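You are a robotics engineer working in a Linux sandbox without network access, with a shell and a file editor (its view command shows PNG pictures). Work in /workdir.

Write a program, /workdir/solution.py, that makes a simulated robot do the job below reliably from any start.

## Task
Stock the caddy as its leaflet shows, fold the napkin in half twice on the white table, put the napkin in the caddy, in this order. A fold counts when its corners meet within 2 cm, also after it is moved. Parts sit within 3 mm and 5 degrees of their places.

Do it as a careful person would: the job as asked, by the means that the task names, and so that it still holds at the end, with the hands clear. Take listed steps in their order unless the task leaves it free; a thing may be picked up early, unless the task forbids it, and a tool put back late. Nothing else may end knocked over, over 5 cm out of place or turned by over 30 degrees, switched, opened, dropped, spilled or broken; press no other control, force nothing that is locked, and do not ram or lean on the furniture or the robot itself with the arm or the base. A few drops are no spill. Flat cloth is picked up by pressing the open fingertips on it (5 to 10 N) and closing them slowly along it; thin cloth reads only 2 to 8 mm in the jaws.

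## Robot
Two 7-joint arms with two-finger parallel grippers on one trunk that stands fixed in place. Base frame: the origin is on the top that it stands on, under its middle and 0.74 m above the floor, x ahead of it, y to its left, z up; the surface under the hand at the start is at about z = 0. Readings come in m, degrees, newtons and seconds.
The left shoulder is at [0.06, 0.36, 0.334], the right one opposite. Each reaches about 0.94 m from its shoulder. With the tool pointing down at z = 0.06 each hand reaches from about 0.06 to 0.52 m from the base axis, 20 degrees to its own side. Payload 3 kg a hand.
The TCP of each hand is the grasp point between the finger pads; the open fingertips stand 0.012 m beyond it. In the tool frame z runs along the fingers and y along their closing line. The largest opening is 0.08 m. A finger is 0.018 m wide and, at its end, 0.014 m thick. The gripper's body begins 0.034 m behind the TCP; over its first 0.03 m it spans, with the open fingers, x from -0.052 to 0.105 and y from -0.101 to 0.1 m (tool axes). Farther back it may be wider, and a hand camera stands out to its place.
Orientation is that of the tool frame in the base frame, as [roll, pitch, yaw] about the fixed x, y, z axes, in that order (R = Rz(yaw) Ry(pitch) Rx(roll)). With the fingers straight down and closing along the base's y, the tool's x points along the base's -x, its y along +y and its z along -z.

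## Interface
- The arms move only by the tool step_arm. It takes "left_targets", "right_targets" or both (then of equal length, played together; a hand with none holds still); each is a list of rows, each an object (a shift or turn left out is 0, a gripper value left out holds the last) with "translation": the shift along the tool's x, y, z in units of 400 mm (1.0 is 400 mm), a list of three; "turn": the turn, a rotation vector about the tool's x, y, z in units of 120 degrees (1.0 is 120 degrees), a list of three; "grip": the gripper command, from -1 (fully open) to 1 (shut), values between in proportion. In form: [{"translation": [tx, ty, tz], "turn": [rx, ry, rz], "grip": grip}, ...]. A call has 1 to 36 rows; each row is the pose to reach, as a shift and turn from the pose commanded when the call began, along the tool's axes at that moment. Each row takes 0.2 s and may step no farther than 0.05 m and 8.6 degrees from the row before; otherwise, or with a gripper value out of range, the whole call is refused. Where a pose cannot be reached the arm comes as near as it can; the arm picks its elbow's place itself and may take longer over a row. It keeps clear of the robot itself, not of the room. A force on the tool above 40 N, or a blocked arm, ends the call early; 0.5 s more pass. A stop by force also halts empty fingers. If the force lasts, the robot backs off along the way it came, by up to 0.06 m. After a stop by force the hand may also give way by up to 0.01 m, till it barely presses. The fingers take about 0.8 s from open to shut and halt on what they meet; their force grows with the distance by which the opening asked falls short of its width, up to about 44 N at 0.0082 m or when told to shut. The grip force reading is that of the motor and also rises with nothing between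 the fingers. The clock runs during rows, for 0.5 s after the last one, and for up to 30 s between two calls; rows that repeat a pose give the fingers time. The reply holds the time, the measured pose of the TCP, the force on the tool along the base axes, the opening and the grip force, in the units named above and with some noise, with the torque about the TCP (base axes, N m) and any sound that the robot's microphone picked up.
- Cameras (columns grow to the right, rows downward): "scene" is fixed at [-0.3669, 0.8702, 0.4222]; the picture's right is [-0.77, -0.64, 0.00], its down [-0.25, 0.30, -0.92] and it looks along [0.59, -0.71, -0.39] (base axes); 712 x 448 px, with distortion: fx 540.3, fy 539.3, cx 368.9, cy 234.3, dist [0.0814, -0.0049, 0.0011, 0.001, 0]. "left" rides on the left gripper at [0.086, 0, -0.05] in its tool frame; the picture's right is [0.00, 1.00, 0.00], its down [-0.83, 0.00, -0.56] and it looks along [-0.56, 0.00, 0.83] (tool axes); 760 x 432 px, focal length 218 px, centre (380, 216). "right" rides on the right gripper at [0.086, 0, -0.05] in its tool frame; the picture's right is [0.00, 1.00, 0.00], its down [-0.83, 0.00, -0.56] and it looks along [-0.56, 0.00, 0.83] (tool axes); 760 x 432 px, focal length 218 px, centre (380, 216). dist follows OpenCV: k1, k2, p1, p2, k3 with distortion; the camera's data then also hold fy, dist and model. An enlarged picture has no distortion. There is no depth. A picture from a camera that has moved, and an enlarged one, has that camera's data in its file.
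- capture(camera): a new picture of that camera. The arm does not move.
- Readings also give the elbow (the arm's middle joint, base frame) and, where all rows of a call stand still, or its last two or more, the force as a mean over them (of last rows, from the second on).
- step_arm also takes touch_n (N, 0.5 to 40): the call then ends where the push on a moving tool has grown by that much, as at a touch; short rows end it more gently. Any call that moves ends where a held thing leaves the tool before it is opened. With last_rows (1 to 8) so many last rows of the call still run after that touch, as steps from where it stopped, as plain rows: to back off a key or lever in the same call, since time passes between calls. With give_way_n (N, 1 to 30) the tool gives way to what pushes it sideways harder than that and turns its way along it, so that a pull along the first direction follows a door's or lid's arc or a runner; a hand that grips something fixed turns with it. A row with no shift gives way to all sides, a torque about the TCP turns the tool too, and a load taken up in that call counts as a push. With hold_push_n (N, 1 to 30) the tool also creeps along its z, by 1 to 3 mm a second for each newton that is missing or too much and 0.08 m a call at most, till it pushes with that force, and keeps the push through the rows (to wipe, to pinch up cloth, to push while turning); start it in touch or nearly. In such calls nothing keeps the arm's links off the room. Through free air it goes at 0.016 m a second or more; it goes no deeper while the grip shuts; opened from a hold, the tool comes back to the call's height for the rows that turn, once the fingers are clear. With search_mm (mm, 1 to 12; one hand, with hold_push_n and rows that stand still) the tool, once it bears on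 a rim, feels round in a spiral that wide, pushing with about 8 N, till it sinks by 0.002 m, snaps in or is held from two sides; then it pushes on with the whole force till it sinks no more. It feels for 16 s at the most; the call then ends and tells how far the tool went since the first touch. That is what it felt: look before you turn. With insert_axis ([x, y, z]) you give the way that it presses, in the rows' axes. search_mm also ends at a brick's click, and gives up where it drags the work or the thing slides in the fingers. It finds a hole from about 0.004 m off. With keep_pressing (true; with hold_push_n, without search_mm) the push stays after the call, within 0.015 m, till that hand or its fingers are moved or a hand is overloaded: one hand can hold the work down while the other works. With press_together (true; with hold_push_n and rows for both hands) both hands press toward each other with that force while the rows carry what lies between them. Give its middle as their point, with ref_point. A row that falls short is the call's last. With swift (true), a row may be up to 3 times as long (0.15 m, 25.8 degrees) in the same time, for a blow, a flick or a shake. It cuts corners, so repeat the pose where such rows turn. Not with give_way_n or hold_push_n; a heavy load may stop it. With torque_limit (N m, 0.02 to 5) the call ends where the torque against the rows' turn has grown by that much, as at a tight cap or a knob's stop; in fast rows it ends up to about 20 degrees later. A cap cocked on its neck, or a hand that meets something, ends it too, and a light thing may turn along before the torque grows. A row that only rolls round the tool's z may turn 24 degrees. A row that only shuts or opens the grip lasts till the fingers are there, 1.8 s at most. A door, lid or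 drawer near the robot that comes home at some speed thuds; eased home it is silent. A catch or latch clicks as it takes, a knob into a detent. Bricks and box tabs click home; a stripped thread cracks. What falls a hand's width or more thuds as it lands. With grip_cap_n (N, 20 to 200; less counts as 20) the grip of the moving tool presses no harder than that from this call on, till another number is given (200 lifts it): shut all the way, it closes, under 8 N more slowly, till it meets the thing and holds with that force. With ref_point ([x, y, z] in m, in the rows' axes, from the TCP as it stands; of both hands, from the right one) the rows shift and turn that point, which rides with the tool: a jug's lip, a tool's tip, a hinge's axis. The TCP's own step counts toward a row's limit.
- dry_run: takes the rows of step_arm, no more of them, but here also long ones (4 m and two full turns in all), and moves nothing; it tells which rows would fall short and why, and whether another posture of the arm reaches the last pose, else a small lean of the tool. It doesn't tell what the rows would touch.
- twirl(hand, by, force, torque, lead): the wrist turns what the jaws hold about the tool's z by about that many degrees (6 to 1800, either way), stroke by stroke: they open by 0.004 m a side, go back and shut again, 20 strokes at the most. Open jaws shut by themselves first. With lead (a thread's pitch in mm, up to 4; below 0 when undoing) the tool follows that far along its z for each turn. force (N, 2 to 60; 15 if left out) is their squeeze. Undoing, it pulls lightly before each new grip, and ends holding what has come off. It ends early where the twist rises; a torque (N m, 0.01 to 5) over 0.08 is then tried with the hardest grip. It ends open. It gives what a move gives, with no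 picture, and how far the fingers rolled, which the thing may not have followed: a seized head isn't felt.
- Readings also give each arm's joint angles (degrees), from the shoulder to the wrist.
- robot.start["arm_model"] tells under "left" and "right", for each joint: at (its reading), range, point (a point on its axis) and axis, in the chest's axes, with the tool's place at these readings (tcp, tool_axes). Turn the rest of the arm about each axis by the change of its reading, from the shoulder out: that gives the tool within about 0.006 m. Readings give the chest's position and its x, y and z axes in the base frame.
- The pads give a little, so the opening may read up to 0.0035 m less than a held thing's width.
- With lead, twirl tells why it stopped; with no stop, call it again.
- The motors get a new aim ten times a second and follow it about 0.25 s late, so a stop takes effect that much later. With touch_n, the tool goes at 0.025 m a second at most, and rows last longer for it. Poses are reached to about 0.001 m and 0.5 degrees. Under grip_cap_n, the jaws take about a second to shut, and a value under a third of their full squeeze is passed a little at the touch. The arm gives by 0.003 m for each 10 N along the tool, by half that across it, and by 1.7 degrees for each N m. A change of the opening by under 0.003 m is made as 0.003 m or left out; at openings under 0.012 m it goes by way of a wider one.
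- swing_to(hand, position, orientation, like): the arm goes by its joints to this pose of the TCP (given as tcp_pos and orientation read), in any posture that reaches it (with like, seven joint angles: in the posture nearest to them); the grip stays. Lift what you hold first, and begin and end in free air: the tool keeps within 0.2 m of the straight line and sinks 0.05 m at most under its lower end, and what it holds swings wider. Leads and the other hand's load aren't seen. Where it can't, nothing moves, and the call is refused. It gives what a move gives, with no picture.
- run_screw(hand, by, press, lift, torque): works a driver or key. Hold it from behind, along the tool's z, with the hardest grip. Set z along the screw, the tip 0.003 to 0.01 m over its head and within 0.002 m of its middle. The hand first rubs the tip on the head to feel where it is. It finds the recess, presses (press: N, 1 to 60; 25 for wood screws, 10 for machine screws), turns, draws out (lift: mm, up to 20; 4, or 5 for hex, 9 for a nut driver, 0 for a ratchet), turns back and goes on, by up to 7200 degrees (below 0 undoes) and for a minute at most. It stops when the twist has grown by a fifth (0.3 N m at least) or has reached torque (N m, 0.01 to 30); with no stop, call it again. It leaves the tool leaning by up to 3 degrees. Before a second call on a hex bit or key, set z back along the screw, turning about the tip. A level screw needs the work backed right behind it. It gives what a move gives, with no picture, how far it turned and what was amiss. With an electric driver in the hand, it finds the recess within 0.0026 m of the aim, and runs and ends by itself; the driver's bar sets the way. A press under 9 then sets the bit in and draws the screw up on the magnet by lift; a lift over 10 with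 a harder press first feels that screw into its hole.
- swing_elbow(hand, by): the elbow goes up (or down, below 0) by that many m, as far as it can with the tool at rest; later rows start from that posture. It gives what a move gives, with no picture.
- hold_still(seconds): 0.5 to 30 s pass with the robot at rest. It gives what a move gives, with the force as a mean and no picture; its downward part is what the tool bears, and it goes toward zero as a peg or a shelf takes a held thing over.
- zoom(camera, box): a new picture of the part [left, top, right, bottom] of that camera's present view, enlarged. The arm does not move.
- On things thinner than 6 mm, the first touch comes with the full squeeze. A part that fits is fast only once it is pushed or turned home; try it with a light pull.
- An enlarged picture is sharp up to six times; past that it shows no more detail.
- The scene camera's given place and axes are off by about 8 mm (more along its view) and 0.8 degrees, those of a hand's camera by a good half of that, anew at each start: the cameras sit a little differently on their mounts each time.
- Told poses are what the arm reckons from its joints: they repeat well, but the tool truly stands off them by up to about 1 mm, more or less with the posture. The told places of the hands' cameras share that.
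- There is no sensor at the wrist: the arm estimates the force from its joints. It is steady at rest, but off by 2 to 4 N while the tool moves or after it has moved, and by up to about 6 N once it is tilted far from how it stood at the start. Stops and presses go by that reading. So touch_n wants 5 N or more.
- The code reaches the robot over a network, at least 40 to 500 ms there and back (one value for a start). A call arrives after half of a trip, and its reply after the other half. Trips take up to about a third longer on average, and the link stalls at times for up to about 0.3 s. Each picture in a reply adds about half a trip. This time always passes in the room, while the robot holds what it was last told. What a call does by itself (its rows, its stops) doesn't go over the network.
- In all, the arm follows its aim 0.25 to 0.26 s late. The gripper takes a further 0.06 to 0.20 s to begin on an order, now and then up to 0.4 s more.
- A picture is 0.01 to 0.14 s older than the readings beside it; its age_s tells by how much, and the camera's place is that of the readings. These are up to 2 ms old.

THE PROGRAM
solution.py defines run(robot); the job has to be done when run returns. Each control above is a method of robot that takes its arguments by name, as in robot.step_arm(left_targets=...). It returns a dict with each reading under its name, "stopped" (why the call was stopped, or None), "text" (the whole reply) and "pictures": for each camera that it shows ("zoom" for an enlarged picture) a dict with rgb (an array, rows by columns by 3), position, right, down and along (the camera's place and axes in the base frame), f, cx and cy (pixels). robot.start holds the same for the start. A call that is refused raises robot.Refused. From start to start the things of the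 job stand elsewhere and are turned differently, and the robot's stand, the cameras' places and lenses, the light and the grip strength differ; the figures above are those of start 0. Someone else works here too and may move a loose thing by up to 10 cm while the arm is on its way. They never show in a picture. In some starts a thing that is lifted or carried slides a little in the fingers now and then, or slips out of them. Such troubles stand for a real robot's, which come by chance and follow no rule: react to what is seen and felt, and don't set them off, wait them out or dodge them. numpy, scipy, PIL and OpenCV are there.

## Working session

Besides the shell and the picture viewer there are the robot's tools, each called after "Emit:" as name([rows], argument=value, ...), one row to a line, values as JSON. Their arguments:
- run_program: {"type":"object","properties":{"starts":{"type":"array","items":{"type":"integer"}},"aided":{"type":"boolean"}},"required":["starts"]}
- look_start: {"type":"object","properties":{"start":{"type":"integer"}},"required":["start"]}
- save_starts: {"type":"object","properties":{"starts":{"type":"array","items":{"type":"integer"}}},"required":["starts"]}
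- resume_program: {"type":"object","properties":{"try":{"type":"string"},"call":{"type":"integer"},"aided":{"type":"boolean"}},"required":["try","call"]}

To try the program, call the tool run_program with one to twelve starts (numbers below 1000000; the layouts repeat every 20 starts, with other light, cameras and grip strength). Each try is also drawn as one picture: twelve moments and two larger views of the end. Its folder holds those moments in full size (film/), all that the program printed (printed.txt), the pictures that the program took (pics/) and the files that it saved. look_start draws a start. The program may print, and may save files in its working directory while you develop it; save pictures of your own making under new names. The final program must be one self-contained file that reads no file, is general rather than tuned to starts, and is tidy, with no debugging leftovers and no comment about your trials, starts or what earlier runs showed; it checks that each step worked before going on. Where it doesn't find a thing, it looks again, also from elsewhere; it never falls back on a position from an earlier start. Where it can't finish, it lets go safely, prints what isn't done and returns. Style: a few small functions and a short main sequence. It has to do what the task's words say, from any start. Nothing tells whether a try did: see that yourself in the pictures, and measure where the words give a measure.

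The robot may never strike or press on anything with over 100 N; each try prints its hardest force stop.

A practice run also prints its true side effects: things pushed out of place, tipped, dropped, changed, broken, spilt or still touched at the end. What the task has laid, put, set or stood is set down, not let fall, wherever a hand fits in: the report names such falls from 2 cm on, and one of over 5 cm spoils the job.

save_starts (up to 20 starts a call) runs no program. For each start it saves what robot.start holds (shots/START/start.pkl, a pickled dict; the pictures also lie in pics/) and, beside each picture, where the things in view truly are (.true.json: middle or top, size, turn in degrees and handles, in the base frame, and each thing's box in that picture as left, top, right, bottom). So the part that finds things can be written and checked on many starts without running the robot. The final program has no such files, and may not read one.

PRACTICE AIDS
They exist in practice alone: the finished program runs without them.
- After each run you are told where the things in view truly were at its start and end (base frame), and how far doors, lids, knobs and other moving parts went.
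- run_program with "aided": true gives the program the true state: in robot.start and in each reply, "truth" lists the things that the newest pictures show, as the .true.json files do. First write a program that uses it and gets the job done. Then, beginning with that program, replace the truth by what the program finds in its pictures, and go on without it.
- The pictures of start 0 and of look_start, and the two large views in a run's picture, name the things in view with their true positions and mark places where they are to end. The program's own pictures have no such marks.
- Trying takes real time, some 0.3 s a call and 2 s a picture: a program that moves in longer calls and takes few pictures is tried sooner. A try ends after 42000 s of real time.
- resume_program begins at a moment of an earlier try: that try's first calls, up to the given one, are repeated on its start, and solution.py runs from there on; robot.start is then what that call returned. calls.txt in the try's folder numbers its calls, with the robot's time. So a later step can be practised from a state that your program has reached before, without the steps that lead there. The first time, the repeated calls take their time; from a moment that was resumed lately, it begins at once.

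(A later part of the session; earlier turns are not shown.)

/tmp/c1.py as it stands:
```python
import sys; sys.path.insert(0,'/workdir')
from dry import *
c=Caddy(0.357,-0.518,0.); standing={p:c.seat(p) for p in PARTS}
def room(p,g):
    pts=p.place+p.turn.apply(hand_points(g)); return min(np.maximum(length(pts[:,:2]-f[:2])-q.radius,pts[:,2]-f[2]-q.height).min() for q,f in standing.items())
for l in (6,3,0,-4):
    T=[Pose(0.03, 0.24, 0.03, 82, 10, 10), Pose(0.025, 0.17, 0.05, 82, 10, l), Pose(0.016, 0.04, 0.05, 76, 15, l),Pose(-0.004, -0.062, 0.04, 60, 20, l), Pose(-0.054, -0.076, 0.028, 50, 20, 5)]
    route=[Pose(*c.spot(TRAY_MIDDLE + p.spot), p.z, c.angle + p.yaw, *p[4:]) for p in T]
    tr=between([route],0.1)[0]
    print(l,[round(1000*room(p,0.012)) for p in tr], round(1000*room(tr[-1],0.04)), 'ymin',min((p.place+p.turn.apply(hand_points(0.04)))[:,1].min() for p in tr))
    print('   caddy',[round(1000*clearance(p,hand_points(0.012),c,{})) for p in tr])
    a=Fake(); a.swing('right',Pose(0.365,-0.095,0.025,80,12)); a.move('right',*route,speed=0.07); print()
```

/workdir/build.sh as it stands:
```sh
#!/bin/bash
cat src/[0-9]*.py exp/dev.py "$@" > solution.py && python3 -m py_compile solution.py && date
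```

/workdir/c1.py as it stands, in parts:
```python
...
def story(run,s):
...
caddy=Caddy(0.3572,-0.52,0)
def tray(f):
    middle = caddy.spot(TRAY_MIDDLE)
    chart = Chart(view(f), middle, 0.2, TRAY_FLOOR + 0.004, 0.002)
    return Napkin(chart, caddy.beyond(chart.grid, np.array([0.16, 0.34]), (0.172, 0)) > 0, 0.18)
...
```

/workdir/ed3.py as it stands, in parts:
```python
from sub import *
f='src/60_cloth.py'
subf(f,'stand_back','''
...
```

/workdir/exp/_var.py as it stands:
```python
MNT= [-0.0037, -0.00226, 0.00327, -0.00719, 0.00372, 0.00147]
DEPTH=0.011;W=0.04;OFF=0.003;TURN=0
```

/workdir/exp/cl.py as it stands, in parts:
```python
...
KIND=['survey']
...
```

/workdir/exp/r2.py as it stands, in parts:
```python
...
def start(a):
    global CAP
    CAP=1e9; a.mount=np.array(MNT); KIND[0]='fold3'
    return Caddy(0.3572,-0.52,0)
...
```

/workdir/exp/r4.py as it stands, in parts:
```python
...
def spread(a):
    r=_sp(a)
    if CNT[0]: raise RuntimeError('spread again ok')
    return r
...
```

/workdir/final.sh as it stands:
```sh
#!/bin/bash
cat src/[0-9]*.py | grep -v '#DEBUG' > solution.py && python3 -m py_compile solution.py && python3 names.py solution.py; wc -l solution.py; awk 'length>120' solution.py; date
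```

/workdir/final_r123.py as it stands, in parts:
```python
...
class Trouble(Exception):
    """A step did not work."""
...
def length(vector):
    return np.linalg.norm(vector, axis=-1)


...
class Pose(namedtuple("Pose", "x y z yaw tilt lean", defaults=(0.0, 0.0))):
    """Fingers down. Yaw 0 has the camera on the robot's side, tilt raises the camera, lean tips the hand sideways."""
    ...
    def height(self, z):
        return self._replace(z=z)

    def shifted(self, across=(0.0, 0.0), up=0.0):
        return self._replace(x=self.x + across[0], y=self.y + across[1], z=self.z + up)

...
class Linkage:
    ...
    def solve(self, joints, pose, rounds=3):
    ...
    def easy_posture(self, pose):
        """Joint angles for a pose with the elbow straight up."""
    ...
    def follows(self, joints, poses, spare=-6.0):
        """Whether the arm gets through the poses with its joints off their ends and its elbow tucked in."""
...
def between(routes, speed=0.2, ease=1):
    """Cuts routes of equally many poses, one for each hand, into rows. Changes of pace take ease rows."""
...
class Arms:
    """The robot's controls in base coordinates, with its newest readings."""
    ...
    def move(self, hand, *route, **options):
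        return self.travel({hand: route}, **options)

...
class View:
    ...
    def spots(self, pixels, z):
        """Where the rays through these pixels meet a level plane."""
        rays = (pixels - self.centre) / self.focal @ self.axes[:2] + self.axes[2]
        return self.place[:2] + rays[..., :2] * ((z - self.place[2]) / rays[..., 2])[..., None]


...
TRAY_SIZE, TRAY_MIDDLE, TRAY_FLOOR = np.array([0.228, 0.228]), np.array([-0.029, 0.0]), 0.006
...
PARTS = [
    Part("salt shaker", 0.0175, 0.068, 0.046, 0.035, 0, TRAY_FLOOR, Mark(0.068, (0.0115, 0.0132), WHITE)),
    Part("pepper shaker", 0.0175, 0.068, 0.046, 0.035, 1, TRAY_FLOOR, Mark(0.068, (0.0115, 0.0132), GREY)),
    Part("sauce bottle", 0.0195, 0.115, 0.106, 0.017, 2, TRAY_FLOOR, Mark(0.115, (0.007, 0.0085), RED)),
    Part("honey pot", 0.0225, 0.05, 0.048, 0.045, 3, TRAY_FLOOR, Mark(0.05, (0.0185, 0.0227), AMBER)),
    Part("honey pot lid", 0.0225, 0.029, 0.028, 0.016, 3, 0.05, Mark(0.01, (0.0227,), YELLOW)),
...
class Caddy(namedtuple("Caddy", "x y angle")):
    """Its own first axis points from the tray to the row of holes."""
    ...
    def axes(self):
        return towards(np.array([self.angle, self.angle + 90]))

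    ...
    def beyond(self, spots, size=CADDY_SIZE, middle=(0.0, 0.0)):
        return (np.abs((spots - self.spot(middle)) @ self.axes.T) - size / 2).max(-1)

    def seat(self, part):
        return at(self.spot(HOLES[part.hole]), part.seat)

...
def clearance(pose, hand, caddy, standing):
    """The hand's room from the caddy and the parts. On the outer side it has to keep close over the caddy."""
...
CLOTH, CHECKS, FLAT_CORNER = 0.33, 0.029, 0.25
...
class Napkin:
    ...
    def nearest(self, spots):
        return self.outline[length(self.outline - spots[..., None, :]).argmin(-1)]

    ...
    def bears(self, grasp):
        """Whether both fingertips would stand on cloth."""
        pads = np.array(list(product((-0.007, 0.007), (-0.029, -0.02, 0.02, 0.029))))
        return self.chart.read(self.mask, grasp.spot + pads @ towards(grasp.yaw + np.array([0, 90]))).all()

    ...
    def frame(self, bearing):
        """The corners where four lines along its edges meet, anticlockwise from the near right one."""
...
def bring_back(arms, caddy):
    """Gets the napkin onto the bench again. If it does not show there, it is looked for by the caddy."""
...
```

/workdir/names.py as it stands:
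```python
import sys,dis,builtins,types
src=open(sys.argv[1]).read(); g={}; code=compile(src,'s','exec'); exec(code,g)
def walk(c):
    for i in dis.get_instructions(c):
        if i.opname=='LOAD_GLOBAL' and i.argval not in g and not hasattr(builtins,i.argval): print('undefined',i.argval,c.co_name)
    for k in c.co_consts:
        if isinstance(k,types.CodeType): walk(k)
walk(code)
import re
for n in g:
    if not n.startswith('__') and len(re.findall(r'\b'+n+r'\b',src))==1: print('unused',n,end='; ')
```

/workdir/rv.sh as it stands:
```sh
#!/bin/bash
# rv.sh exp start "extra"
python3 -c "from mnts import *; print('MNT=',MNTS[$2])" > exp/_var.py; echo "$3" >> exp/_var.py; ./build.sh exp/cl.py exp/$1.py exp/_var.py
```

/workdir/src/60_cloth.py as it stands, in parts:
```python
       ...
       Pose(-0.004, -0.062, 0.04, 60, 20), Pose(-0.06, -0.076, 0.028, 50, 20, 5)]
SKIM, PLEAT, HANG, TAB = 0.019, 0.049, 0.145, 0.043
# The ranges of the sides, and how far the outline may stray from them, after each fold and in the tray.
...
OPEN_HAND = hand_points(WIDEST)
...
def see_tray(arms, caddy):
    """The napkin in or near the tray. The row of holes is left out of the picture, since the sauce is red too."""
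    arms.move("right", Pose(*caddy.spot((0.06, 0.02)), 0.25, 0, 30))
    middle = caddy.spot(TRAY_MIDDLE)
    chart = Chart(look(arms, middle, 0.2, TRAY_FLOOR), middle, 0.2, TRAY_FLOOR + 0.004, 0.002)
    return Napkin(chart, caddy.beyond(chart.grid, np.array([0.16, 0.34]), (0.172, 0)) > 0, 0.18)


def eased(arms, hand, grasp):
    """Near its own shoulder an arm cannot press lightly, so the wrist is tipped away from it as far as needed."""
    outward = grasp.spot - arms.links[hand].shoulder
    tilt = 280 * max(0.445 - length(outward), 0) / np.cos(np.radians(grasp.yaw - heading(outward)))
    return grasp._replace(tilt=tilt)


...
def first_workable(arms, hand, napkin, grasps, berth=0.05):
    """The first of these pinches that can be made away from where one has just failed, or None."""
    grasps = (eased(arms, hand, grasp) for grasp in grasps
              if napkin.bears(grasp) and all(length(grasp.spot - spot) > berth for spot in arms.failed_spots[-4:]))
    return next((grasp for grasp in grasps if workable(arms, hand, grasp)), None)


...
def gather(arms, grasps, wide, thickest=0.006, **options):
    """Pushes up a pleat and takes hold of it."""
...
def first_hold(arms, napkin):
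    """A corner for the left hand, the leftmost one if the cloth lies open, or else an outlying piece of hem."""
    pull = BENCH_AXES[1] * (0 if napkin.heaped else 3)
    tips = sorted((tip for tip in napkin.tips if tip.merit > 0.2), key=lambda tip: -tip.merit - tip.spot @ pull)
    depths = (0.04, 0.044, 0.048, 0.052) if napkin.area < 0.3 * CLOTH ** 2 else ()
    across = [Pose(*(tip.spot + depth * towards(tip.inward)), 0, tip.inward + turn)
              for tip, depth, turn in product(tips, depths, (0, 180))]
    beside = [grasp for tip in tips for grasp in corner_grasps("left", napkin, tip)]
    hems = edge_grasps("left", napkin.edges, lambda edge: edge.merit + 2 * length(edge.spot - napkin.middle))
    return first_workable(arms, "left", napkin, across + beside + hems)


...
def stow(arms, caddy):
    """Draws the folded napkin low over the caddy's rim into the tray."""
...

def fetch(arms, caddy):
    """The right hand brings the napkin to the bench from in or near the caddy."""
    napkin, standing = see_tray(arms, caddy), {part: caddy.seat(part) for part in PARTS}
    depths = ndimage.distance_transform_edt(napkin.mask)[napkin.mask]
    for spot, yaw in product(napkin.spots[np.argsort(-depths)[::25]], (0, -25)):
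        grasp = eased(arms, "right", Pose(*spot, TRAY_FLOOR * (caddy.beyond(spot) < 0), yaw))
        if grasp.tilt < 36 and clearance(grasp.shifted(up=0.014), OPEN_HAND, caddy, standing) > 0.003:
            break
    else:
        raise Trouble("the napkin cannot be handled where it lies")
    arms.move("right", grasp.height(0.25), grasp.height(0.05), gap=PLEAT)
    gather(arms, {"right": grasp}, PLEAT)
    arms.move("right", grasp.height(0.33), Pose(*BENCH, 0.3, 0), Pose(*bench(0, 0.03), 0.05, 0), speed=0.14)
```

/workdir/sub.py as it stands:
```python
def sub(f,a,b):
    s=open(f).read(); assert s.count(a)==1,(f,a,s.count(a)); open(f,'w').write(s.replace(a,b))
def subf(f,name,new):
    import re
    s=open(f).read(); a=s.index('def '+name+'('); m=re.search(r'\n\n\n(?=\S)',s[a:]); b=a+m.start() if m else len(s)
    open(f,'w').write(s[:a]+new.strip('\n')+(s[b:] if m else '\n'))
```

View /workdir/view/m.jpg

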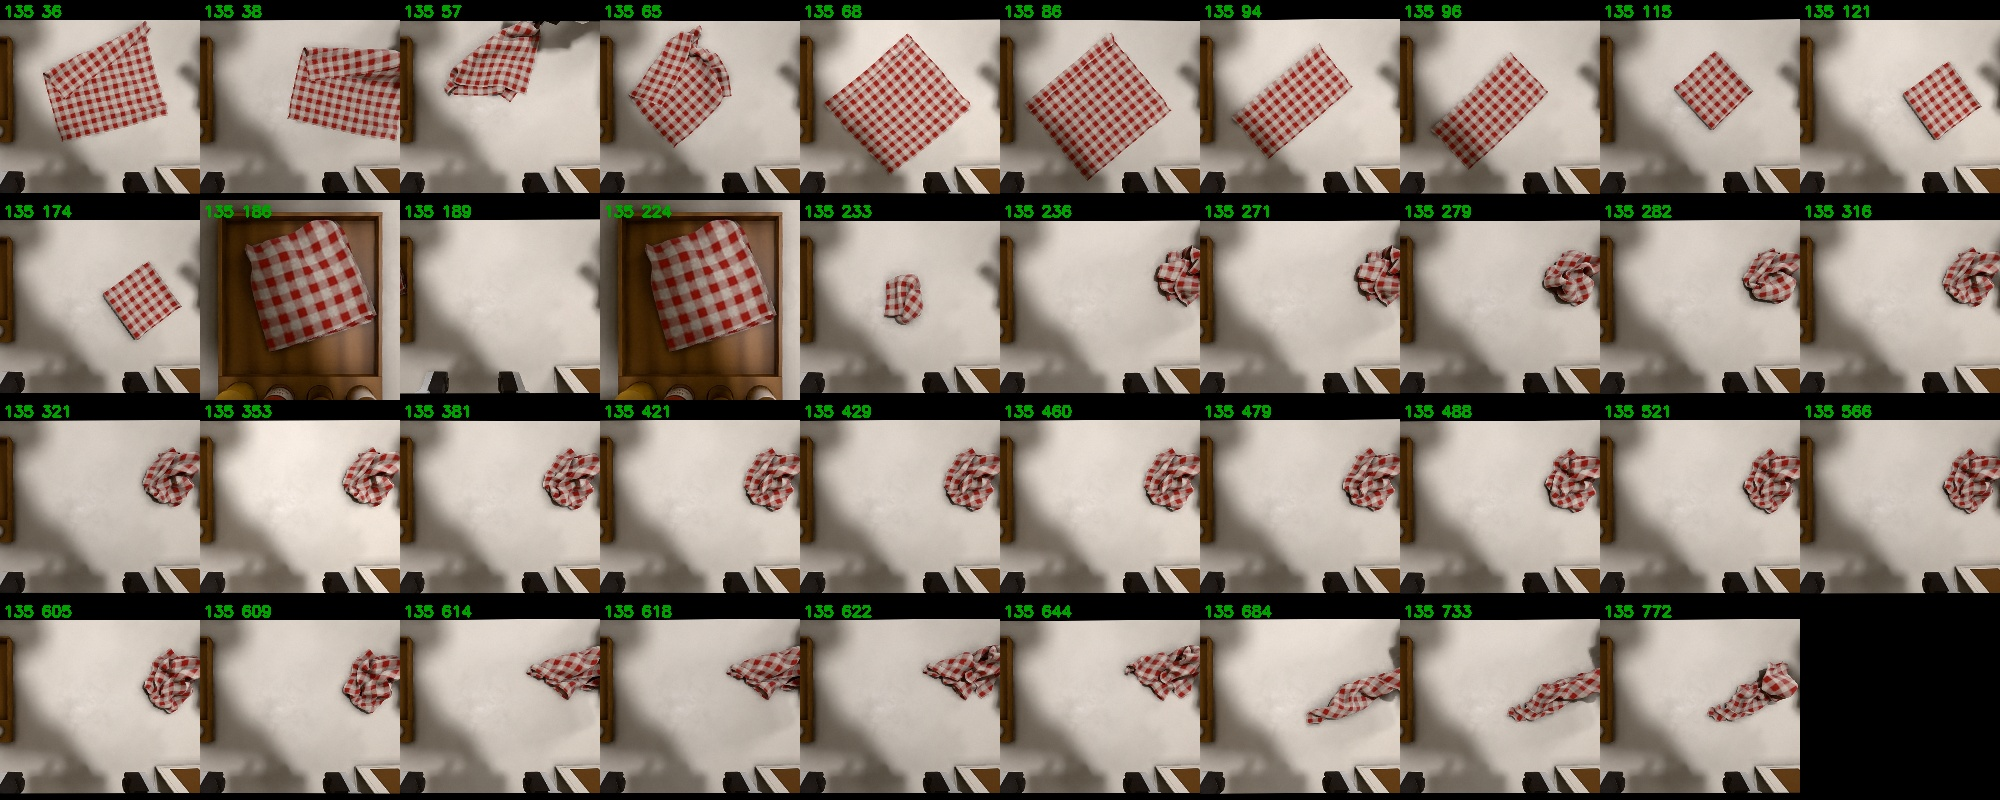

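```bash
cd /workdir && cat > ed4.py <<'EOF'
from sub import *
f='src/60_cloth.py'
subf(f,'fetch','''
def fetch(arms, caddy):
    """The right hand trails the napkin to the bench from in or near the caddy. Held by its free corner, it opens."""
    napkin, standing = see_tray(arms, caddy), {part: caddy.seat(part) for part in PARTS}
    inner = napkin.spots[ndimage.distance_transform_edt(napkin.mask)[napkin.mask] * napkin.chart.step > 0.016]
    for spot, yaw in product(inner[np.argsort(-inner @ caddy.axes.sum(0))[::7]], (0, -25)):
        grasp = eased(arms, "right", Pose(*spot, TRAY_FLOOR * (caddy.beyond(spot) < 0), yaw))
        if (grasp.tilt < 36 and napkin.bears(grasp)
                and clearance(grasp.shifted(up=0.014), OPEN_HAND, caddy, standing) > 0.003):
            break
    else:
        raise Trouble("the napkin cannot be handled where it lies")
    arms.move("right", grasp.height(0.25), grasp.height(0.05), gap=PLEAT)
    gather(arms, {"right": grasp}, PLEAT)
    arms.move("right", grasp.height(0.36), *RETRIEVAL, speed=0.14)
''')
sub(f,'''SKIM, PLEAT, HANG''','''RETRIEVAL = Pose(0.37, -0.27, 0.42, 0, 15), Pose(0.36, -0.25, 0.3, 0), Pose(0.54, -0.12, 0.04, 0)
SKIM, PLEAT, HANG''')
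sub(f,'''    return first_workable(arms, "left", napkin, across + beside + hems)
''','''    grasps = across + beside + hems
    return first_workable(arms, "left", napkin, grasps) or first_workable(arms, "left", napkin, grasps, 0.012)
''')
EOF
python3 ed4.py; cat > c5.py <<'EOF'
from c1 import *
import pickle
st=pickle.load(open('shots/8/start.pkl','rb'))
class R: start=st
arms=Arms(R); L=arms.links['right']; standing={part: caddy.seat(part) for part in PARTS}
for s in (126,127,128,129,130,131,132,133,134,136,137):
    napkin=tray(story('123',s)[-1][3]); q=napkin.frame(0)
    inner = napkin.spots[ndimage.distance_transform_edt(napkin.mask)[napkin.mask] * napkin.chart.step > 0.016]
    for spot, yaw in product(inner[np.argsort(-inner @ caddy.axes.sum(0))[::7]], (0, -25)):
        grasp = eased(arms, "right", Pose(*spot, TRAY_FLOOR * (caddy.beyond(spot) < 0), yaw))
        if (grasp.tilt < 36 and napkin.bears(grasp) and clearance(grasp.shifted(up=0.014), OPEN_HAND, caddy, standing) > 0.003): break
    else: print(s,'none'); continue
    j=L.easy_posture(grasp.height(0.05)); tr=between([[grasp.height(0.02),grasp.height(0.36),*RETRIEVAL]],0.14)[0]; m=99; lo,hi=L.model['range'].T
    ok=L.follows(j,tr)
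    for p in tr: j=L.solve(j,p); m=min(m,np.minimum(j-lo,hi-j).min())
    print(s,np.round(grasp,3).tolist(),'from corner %.0f from edge %.0f'%(1e3*length(spot-q[2]),1e3*length(napkin.nearest(spot)-spot)),ok,round(m))
EOF
python3 c5.py
```

```text
126 [0.364, -0.496, 0.006, 0.0, 34.304, 0.0] from corner 76 from edge 18 True 14
127 [0.364, -0.486, 0.006, 0.0, 35.095, 0.0] from corner 80 from edge 19 True 14
128 [0.366, -0.464, 0.006, 0.0, 35.982, 0.0] from corner 52 from edge 16 True 14
129 [0.36, -0.49, 0.006, 0.0, 35.982, 0.0] from corner 72 from edge 32 True 14
130 [0.366, -0.464, 0.006, 0.0, 35.982, 0.0] from corner 55 from edge 14 True 14
131 [0.362, -0.49, 0.006, 0.0, 35.384, 0.0] from corner 78 from edge 38 True 14
132 [0.36, -0.492, 0.006, 0.0, 35.825, 0.0] from corner 77 from edge 23 True 14
133 [0.362, -0.486, 0.006, 0.0, 35.69, 0.0] from corner 65 from edge 34 True 14
134 [0.364, -0.488, 0.006, 0.0, 34.943, 0.0] from corner 81 from edge 32 True 14
136 [0.364, -0.488, 0.006, 0.0, 34.943, 0.0] from corner 79 from edge 36 True 14
137 [0.366, -0.464, 0.006, 0.0, 35.982, 0.0] from corner 52 from edge 20 True 14
```

```bash
cd /workdir
cat > exp/r5.py <<'EOF'
_see=see_napkin
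def see_napkin(a):
    n=_see(a); print("   A%.2f"%(n.area/CLOTH**2),a.now['time_s'])
    if a.now['time_s']>T0[0]+60 and n.area>0.8*CLOTH**2: raise RuntimeError('open')
    return n
T0=[1e9]
def main(arms):
    global CAP
    CAP=arms.now['time_s']+400; arms.mount=np.array(MNT); KIND[0]='fold3'; caddy=Caddy(0.3572,-0.52,0)
    stow(arms,caddy); T0[0]=arms.now['time_s']; KIND[0]='survey'
    bring_back(arms,caddy); spread(arms)
EOF
./rv.sh r5 121 ""
```

```text
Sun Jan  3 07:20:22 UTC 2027
```

Emit:
resume_program(try="118_start121", call=309, aided=true)

```text
start 121: the program ran to its end; ended at 806 s after 90 calls; force stops 0; side effects: none; picture: runs/126_start121/film.png
truly, at the start (base frame, m): white salt shaker middle [0.402, -0.447, 0.04], turned 90.0 degrees; black pepper shaker middle [0.402, -0.52, 0.04], turned 90.0 degrees; hot sauce bottle middle [0.402, -0.593, 0.064], turned -90.0 degrees; honey pot middle [0.328, -0.56, 0.031], turned 90.0 degrees; honey pot lid middle [0.328, -0.48, 0.021], turned 90.0 degrees; steel shaker cap middle [0.254, -0.447, 0.014], turned 90.0 degrees; steel shaker cap middle [0.254, -0.52, 0.014], turned 90.0 degrees; black sauce cap middle [0.254, -0.593, 0.015], turned 90.0 degrees; napkin middle [0.411, -0.239, 0.024], its own corners [[0.364, -0.354, 0.004], [0.411, -0.261, 0.001], [0.502, -0.132, 0.001], [0.342, -0.228, 0.006]], 22% lying open; white table top [0.365, -0.085, 0.0], turned -90.0 degrees; caddy top [0.328, -0.52, 0.006], turned -90.0 degrees; wooden table caddy middle [0.357, -0.52, 0.011], turned -90.0 degrees; leaflet middle [0.632, 0.268, 0.133], turned -95.0 degrees
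truly, at the end (base frame, m): white salt shaker middle [0.478, -0.432, 0.04], turned 90.0 degrees; black pepper shaker middle [0.478, -0.492, 0.04], turned 89.0 degrees; hot sauce bottle middle [0.478, -0.549, 0.064], turned -90.0 degrees; honey pot middle [0.478, -0.608, 0.031], turned 91.0 degrees; honey pot lid middle [0.479, -0.608, 0.065], turned 91.0 degrees; steel shaker cap middle [0.478, -0.432, 0.072], turned 89.0 degrees; steel shaker cap middle [0.478, -0.492, 0.072], turned 90.0 degrees; black sauce cap middle [0.478, -0.55, 0.115], turned 91.0 degrees; napkin middle [0.4, -0.156, 0.003], its own corners [[0.228, -0.16, 0.052], [0.404, -0.349, 0.024], [0.629, -0.181, 0.005], [0.42, 0.057, 0.011]], 87% lying open; white table top [0.365, -0.085, 0.0], turned -90.0 degrees; caddy top [0.328, -0.52, 0.006], turned -90.0 degrees; blue shorts middle [0.334, 0.352, 0.04], its own corners (two of the hem, then the upper outer ends) [[0.391, 0.168, 0.034], [0.407, 0.186, 0.042], [0.487, 0.3, 0.033], [0.487, 0.289, 0.042]], the middle of its top edge [0.495, 0.48, 0.048], 33% lying open; folded beige shorts middle [0.346, 0.325, 0.024], turned -89.0 degrees; folded grey shorts middle [0.338, 0.322, 0.008], turned -91.0 degrees; leaflet middle [0.632, 0.268, 0.133], turned -95.0 degrees; wooden table caddy middle [0.357, -0.52, 0.011], turned -90.0 degrees
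```

```bash
cd /workdir; grep -v "^   T \|^\.$\|^ *$" runs/126_start121/printed.txt | cut -c1-160 | head -50; ./final.sh; cp solution.py final_r127.py; cp -r src src_bak_r127; python3 -c "
import solution as S; print(S.RETRIEVAL)"; diff final_r123.py solution.py
```

```text
   A0.26 589.8
   shape [163, 169, 168, 171] [9, 5, 1, 6] 8 dg 8
   pinch ('right', [6, 25], 80, 18, 0.0024, 39) 600
   pinch [[165,146],[167,155],[165,156],[162,153]] [15  6  5  3] 0.028
   GAPS pinch {'01': 12, '02': 13, '03': 13, '12': 2, '13': 6, '23': 4}
   gate [[-4,-24],[-1,-18],[-3,-17],[-5,-20]] [14  6  5  3] 0.059
   GAPS gate {'01': 10, '02': 11, '03': 11, '12': 2, '13': 6, '23': 4}
   in [[-181,-249],[-177,-245],[-178,-243],[-178,-241]] [19 13 12 11] 0.034
   GAPS in {'01': 8, '02': 9, '03': 11, '12': 2, '13': 4, '23': 1}
TROUBLE the napkin is not in sight
   pinch ('right', [-241, -261], 0, 34, 0.0019, 39) 638
   A0.29 652.0
   pinch ('left', [-11, -142], -252, 0, 0.0016, 39) 670
   A0.41 687.4
   pinch ('right', [14, 1], 54, 12, 0.0019, 39) 699
   taut 0.378 [-5, 6]
   A0.52 724.3
   reshut [('right', 0.0124, 0.0)]
   pinch ('right', [67, 5], -10, 0, 0.0022, 39) 738
   taut 0.281 [-4, 2]
   A0.61 770.0
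   hem [85, -156] [61, 121] 278
   pinch ('right', [52, -142], -45, 0, 0.0019, 39) ('left', [18, 72], -45, 0, 0.0019, 39) 787
   taut 0.228 [-3, 3]
   A0.88 805.8
EXC RuntimeError('open') [('run', 1510), ('main', 1573), ('spread', 1279), ('see_napkin', 1566)]
real 632.185870885849 07:50:08
1459 solution.py
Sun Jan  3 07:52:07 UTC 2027
(Pose(x=0.37, y=-0.27, z=0.42, yaw=0, tilt=15, lean=0.0), Pose(x=0.36, y=-0.25, z=0.3, yaw=0, tilt=0.0, lean=0.0), Pose(x=0.54, y=-0.12, z=0.04, yaw=0, tilt=0.0, lean=0.0))
863a864
> RETRIEVAL = Pose(0.37, -0.27, 0.42, 0, 15), Pose(0.36, -0.25, 0.3, 0), Pose(0.54, -0.12, 0.04, 0)
1068d1068
<     arms.travel({hand: [pose.height(0.05)] for hand, pose in low.items() if pose.z < 0.04})
1069a1070
>         arms.travel({hand: [pose.height(0.05)] for hand, pose in low.items() if pose.z < 0.04})
1075c1076
<     """Frees both hands and takes the left one out of the picture."""
---
>     """Frees both hands and takes the left one out of the picture. The right one makes way where it has to."""
1077c1078,1080
<     way = ASIDE["left"].spot - arms.pose("left").spot
---
>     way = ASIDE["left"].place - arms.pose("left").place
>     if length(way) < 0.01:
>         return
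1081,1082c1084,1089
<     if length(arms.pose("left").place - ASIDE["left"].place) > 0.01:
<         arms.swing("left", ASIDE["left"])
---
>     with suppress(Trouble):
>         if arms.pose("right").y < 0:
>             return arms.swing("left", ASIDE["left"])
>     with suppress(Trouble):
>         arms.swing("right", OVERVIEW)
>     arms.swing("left", ASIDE["left"])
1129c1136,1137
<     return first_workable(arms, "left", napkin, across + beside + hems)
---
>     grasps = across + beside + hems
>     return first_workable(arms, "left", napkin, grasps) or first_workable(arms, "left", napkin, grasps, 0.012)
1238c1246
<     """The top ply of the twice folded napkin must neither fall short of the lower ones nor reach far past them."""
---
>     """The top ply of the twice folded napkin must not fall short of the lower ones, overshoot them or lie askew."""
1242c1250,1251
<     if short > most or (top - corners[1]) @ normals[1] > CLOTH / 2 + 0.011:
---
>     notch = length(napkin.nearest(corners[2]) - corners[2])
>     if max(short, notch) > most or (top - corners[1]) @ normals[1] > CLOTH / 2 + 0.011:
1257c1266
<         corners = shape(napkin, (0.278, 0.335), (0.316, 0.342), 0.008 + 0.002 * smoothed)
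---
>         corners = shape(napkin, (0.29 - 0.006 * smoothed, 0.335), (0.316, 0.342), 0.008 + 0.002 * smoothed)
1355c1364
<     """The right hand brings the napkin to the bench from in or near the caddy."""
---
>     """The right hand trails the napkin to the bench from in or near the caddy. Held by its free corner, it opens."""
1357,1358c1366,1367
<     depths = ndimage.distance_transform_edt(napkin.mask)[napkin.mask]
<     for spot, yaw in product(napkin.spots[np.argsort(-depths)[::25]], (0, -25)):
---
>     inner = napkin.spots[ndimage.distance_transform_edt(napkin.mask)[napkin.mask] * napkin.chart.step > 0.016]
>     for spot, yaw in product(inner[np.argsort(-inner @ caddy.axes.sum(0))[::7]], (0, -25)):
1360c1369,1370
<         if grasp.tilt < 36 and clearance(grasp.shifted(up=0.014), OPEN_HAND, caddy, standing) > 0.003:
---
>         if (grasp.tilt < 36 and napkin.bears(grasp)
>                 and clearance(grasp.shifted(up=0.014), OPEN_HAND, caddy, standing) > 0.003):
1366c1376
<     arms.move("right", grasp.height(0.33), Pose(*BENCH, 0.3, 0), Pose(*bench(0, 0.03), 0.05, 0), speed=0.14)
---
>     arms.move("right", grasp.height(0.36), *RETRIEVAL, speed=0.14)
```

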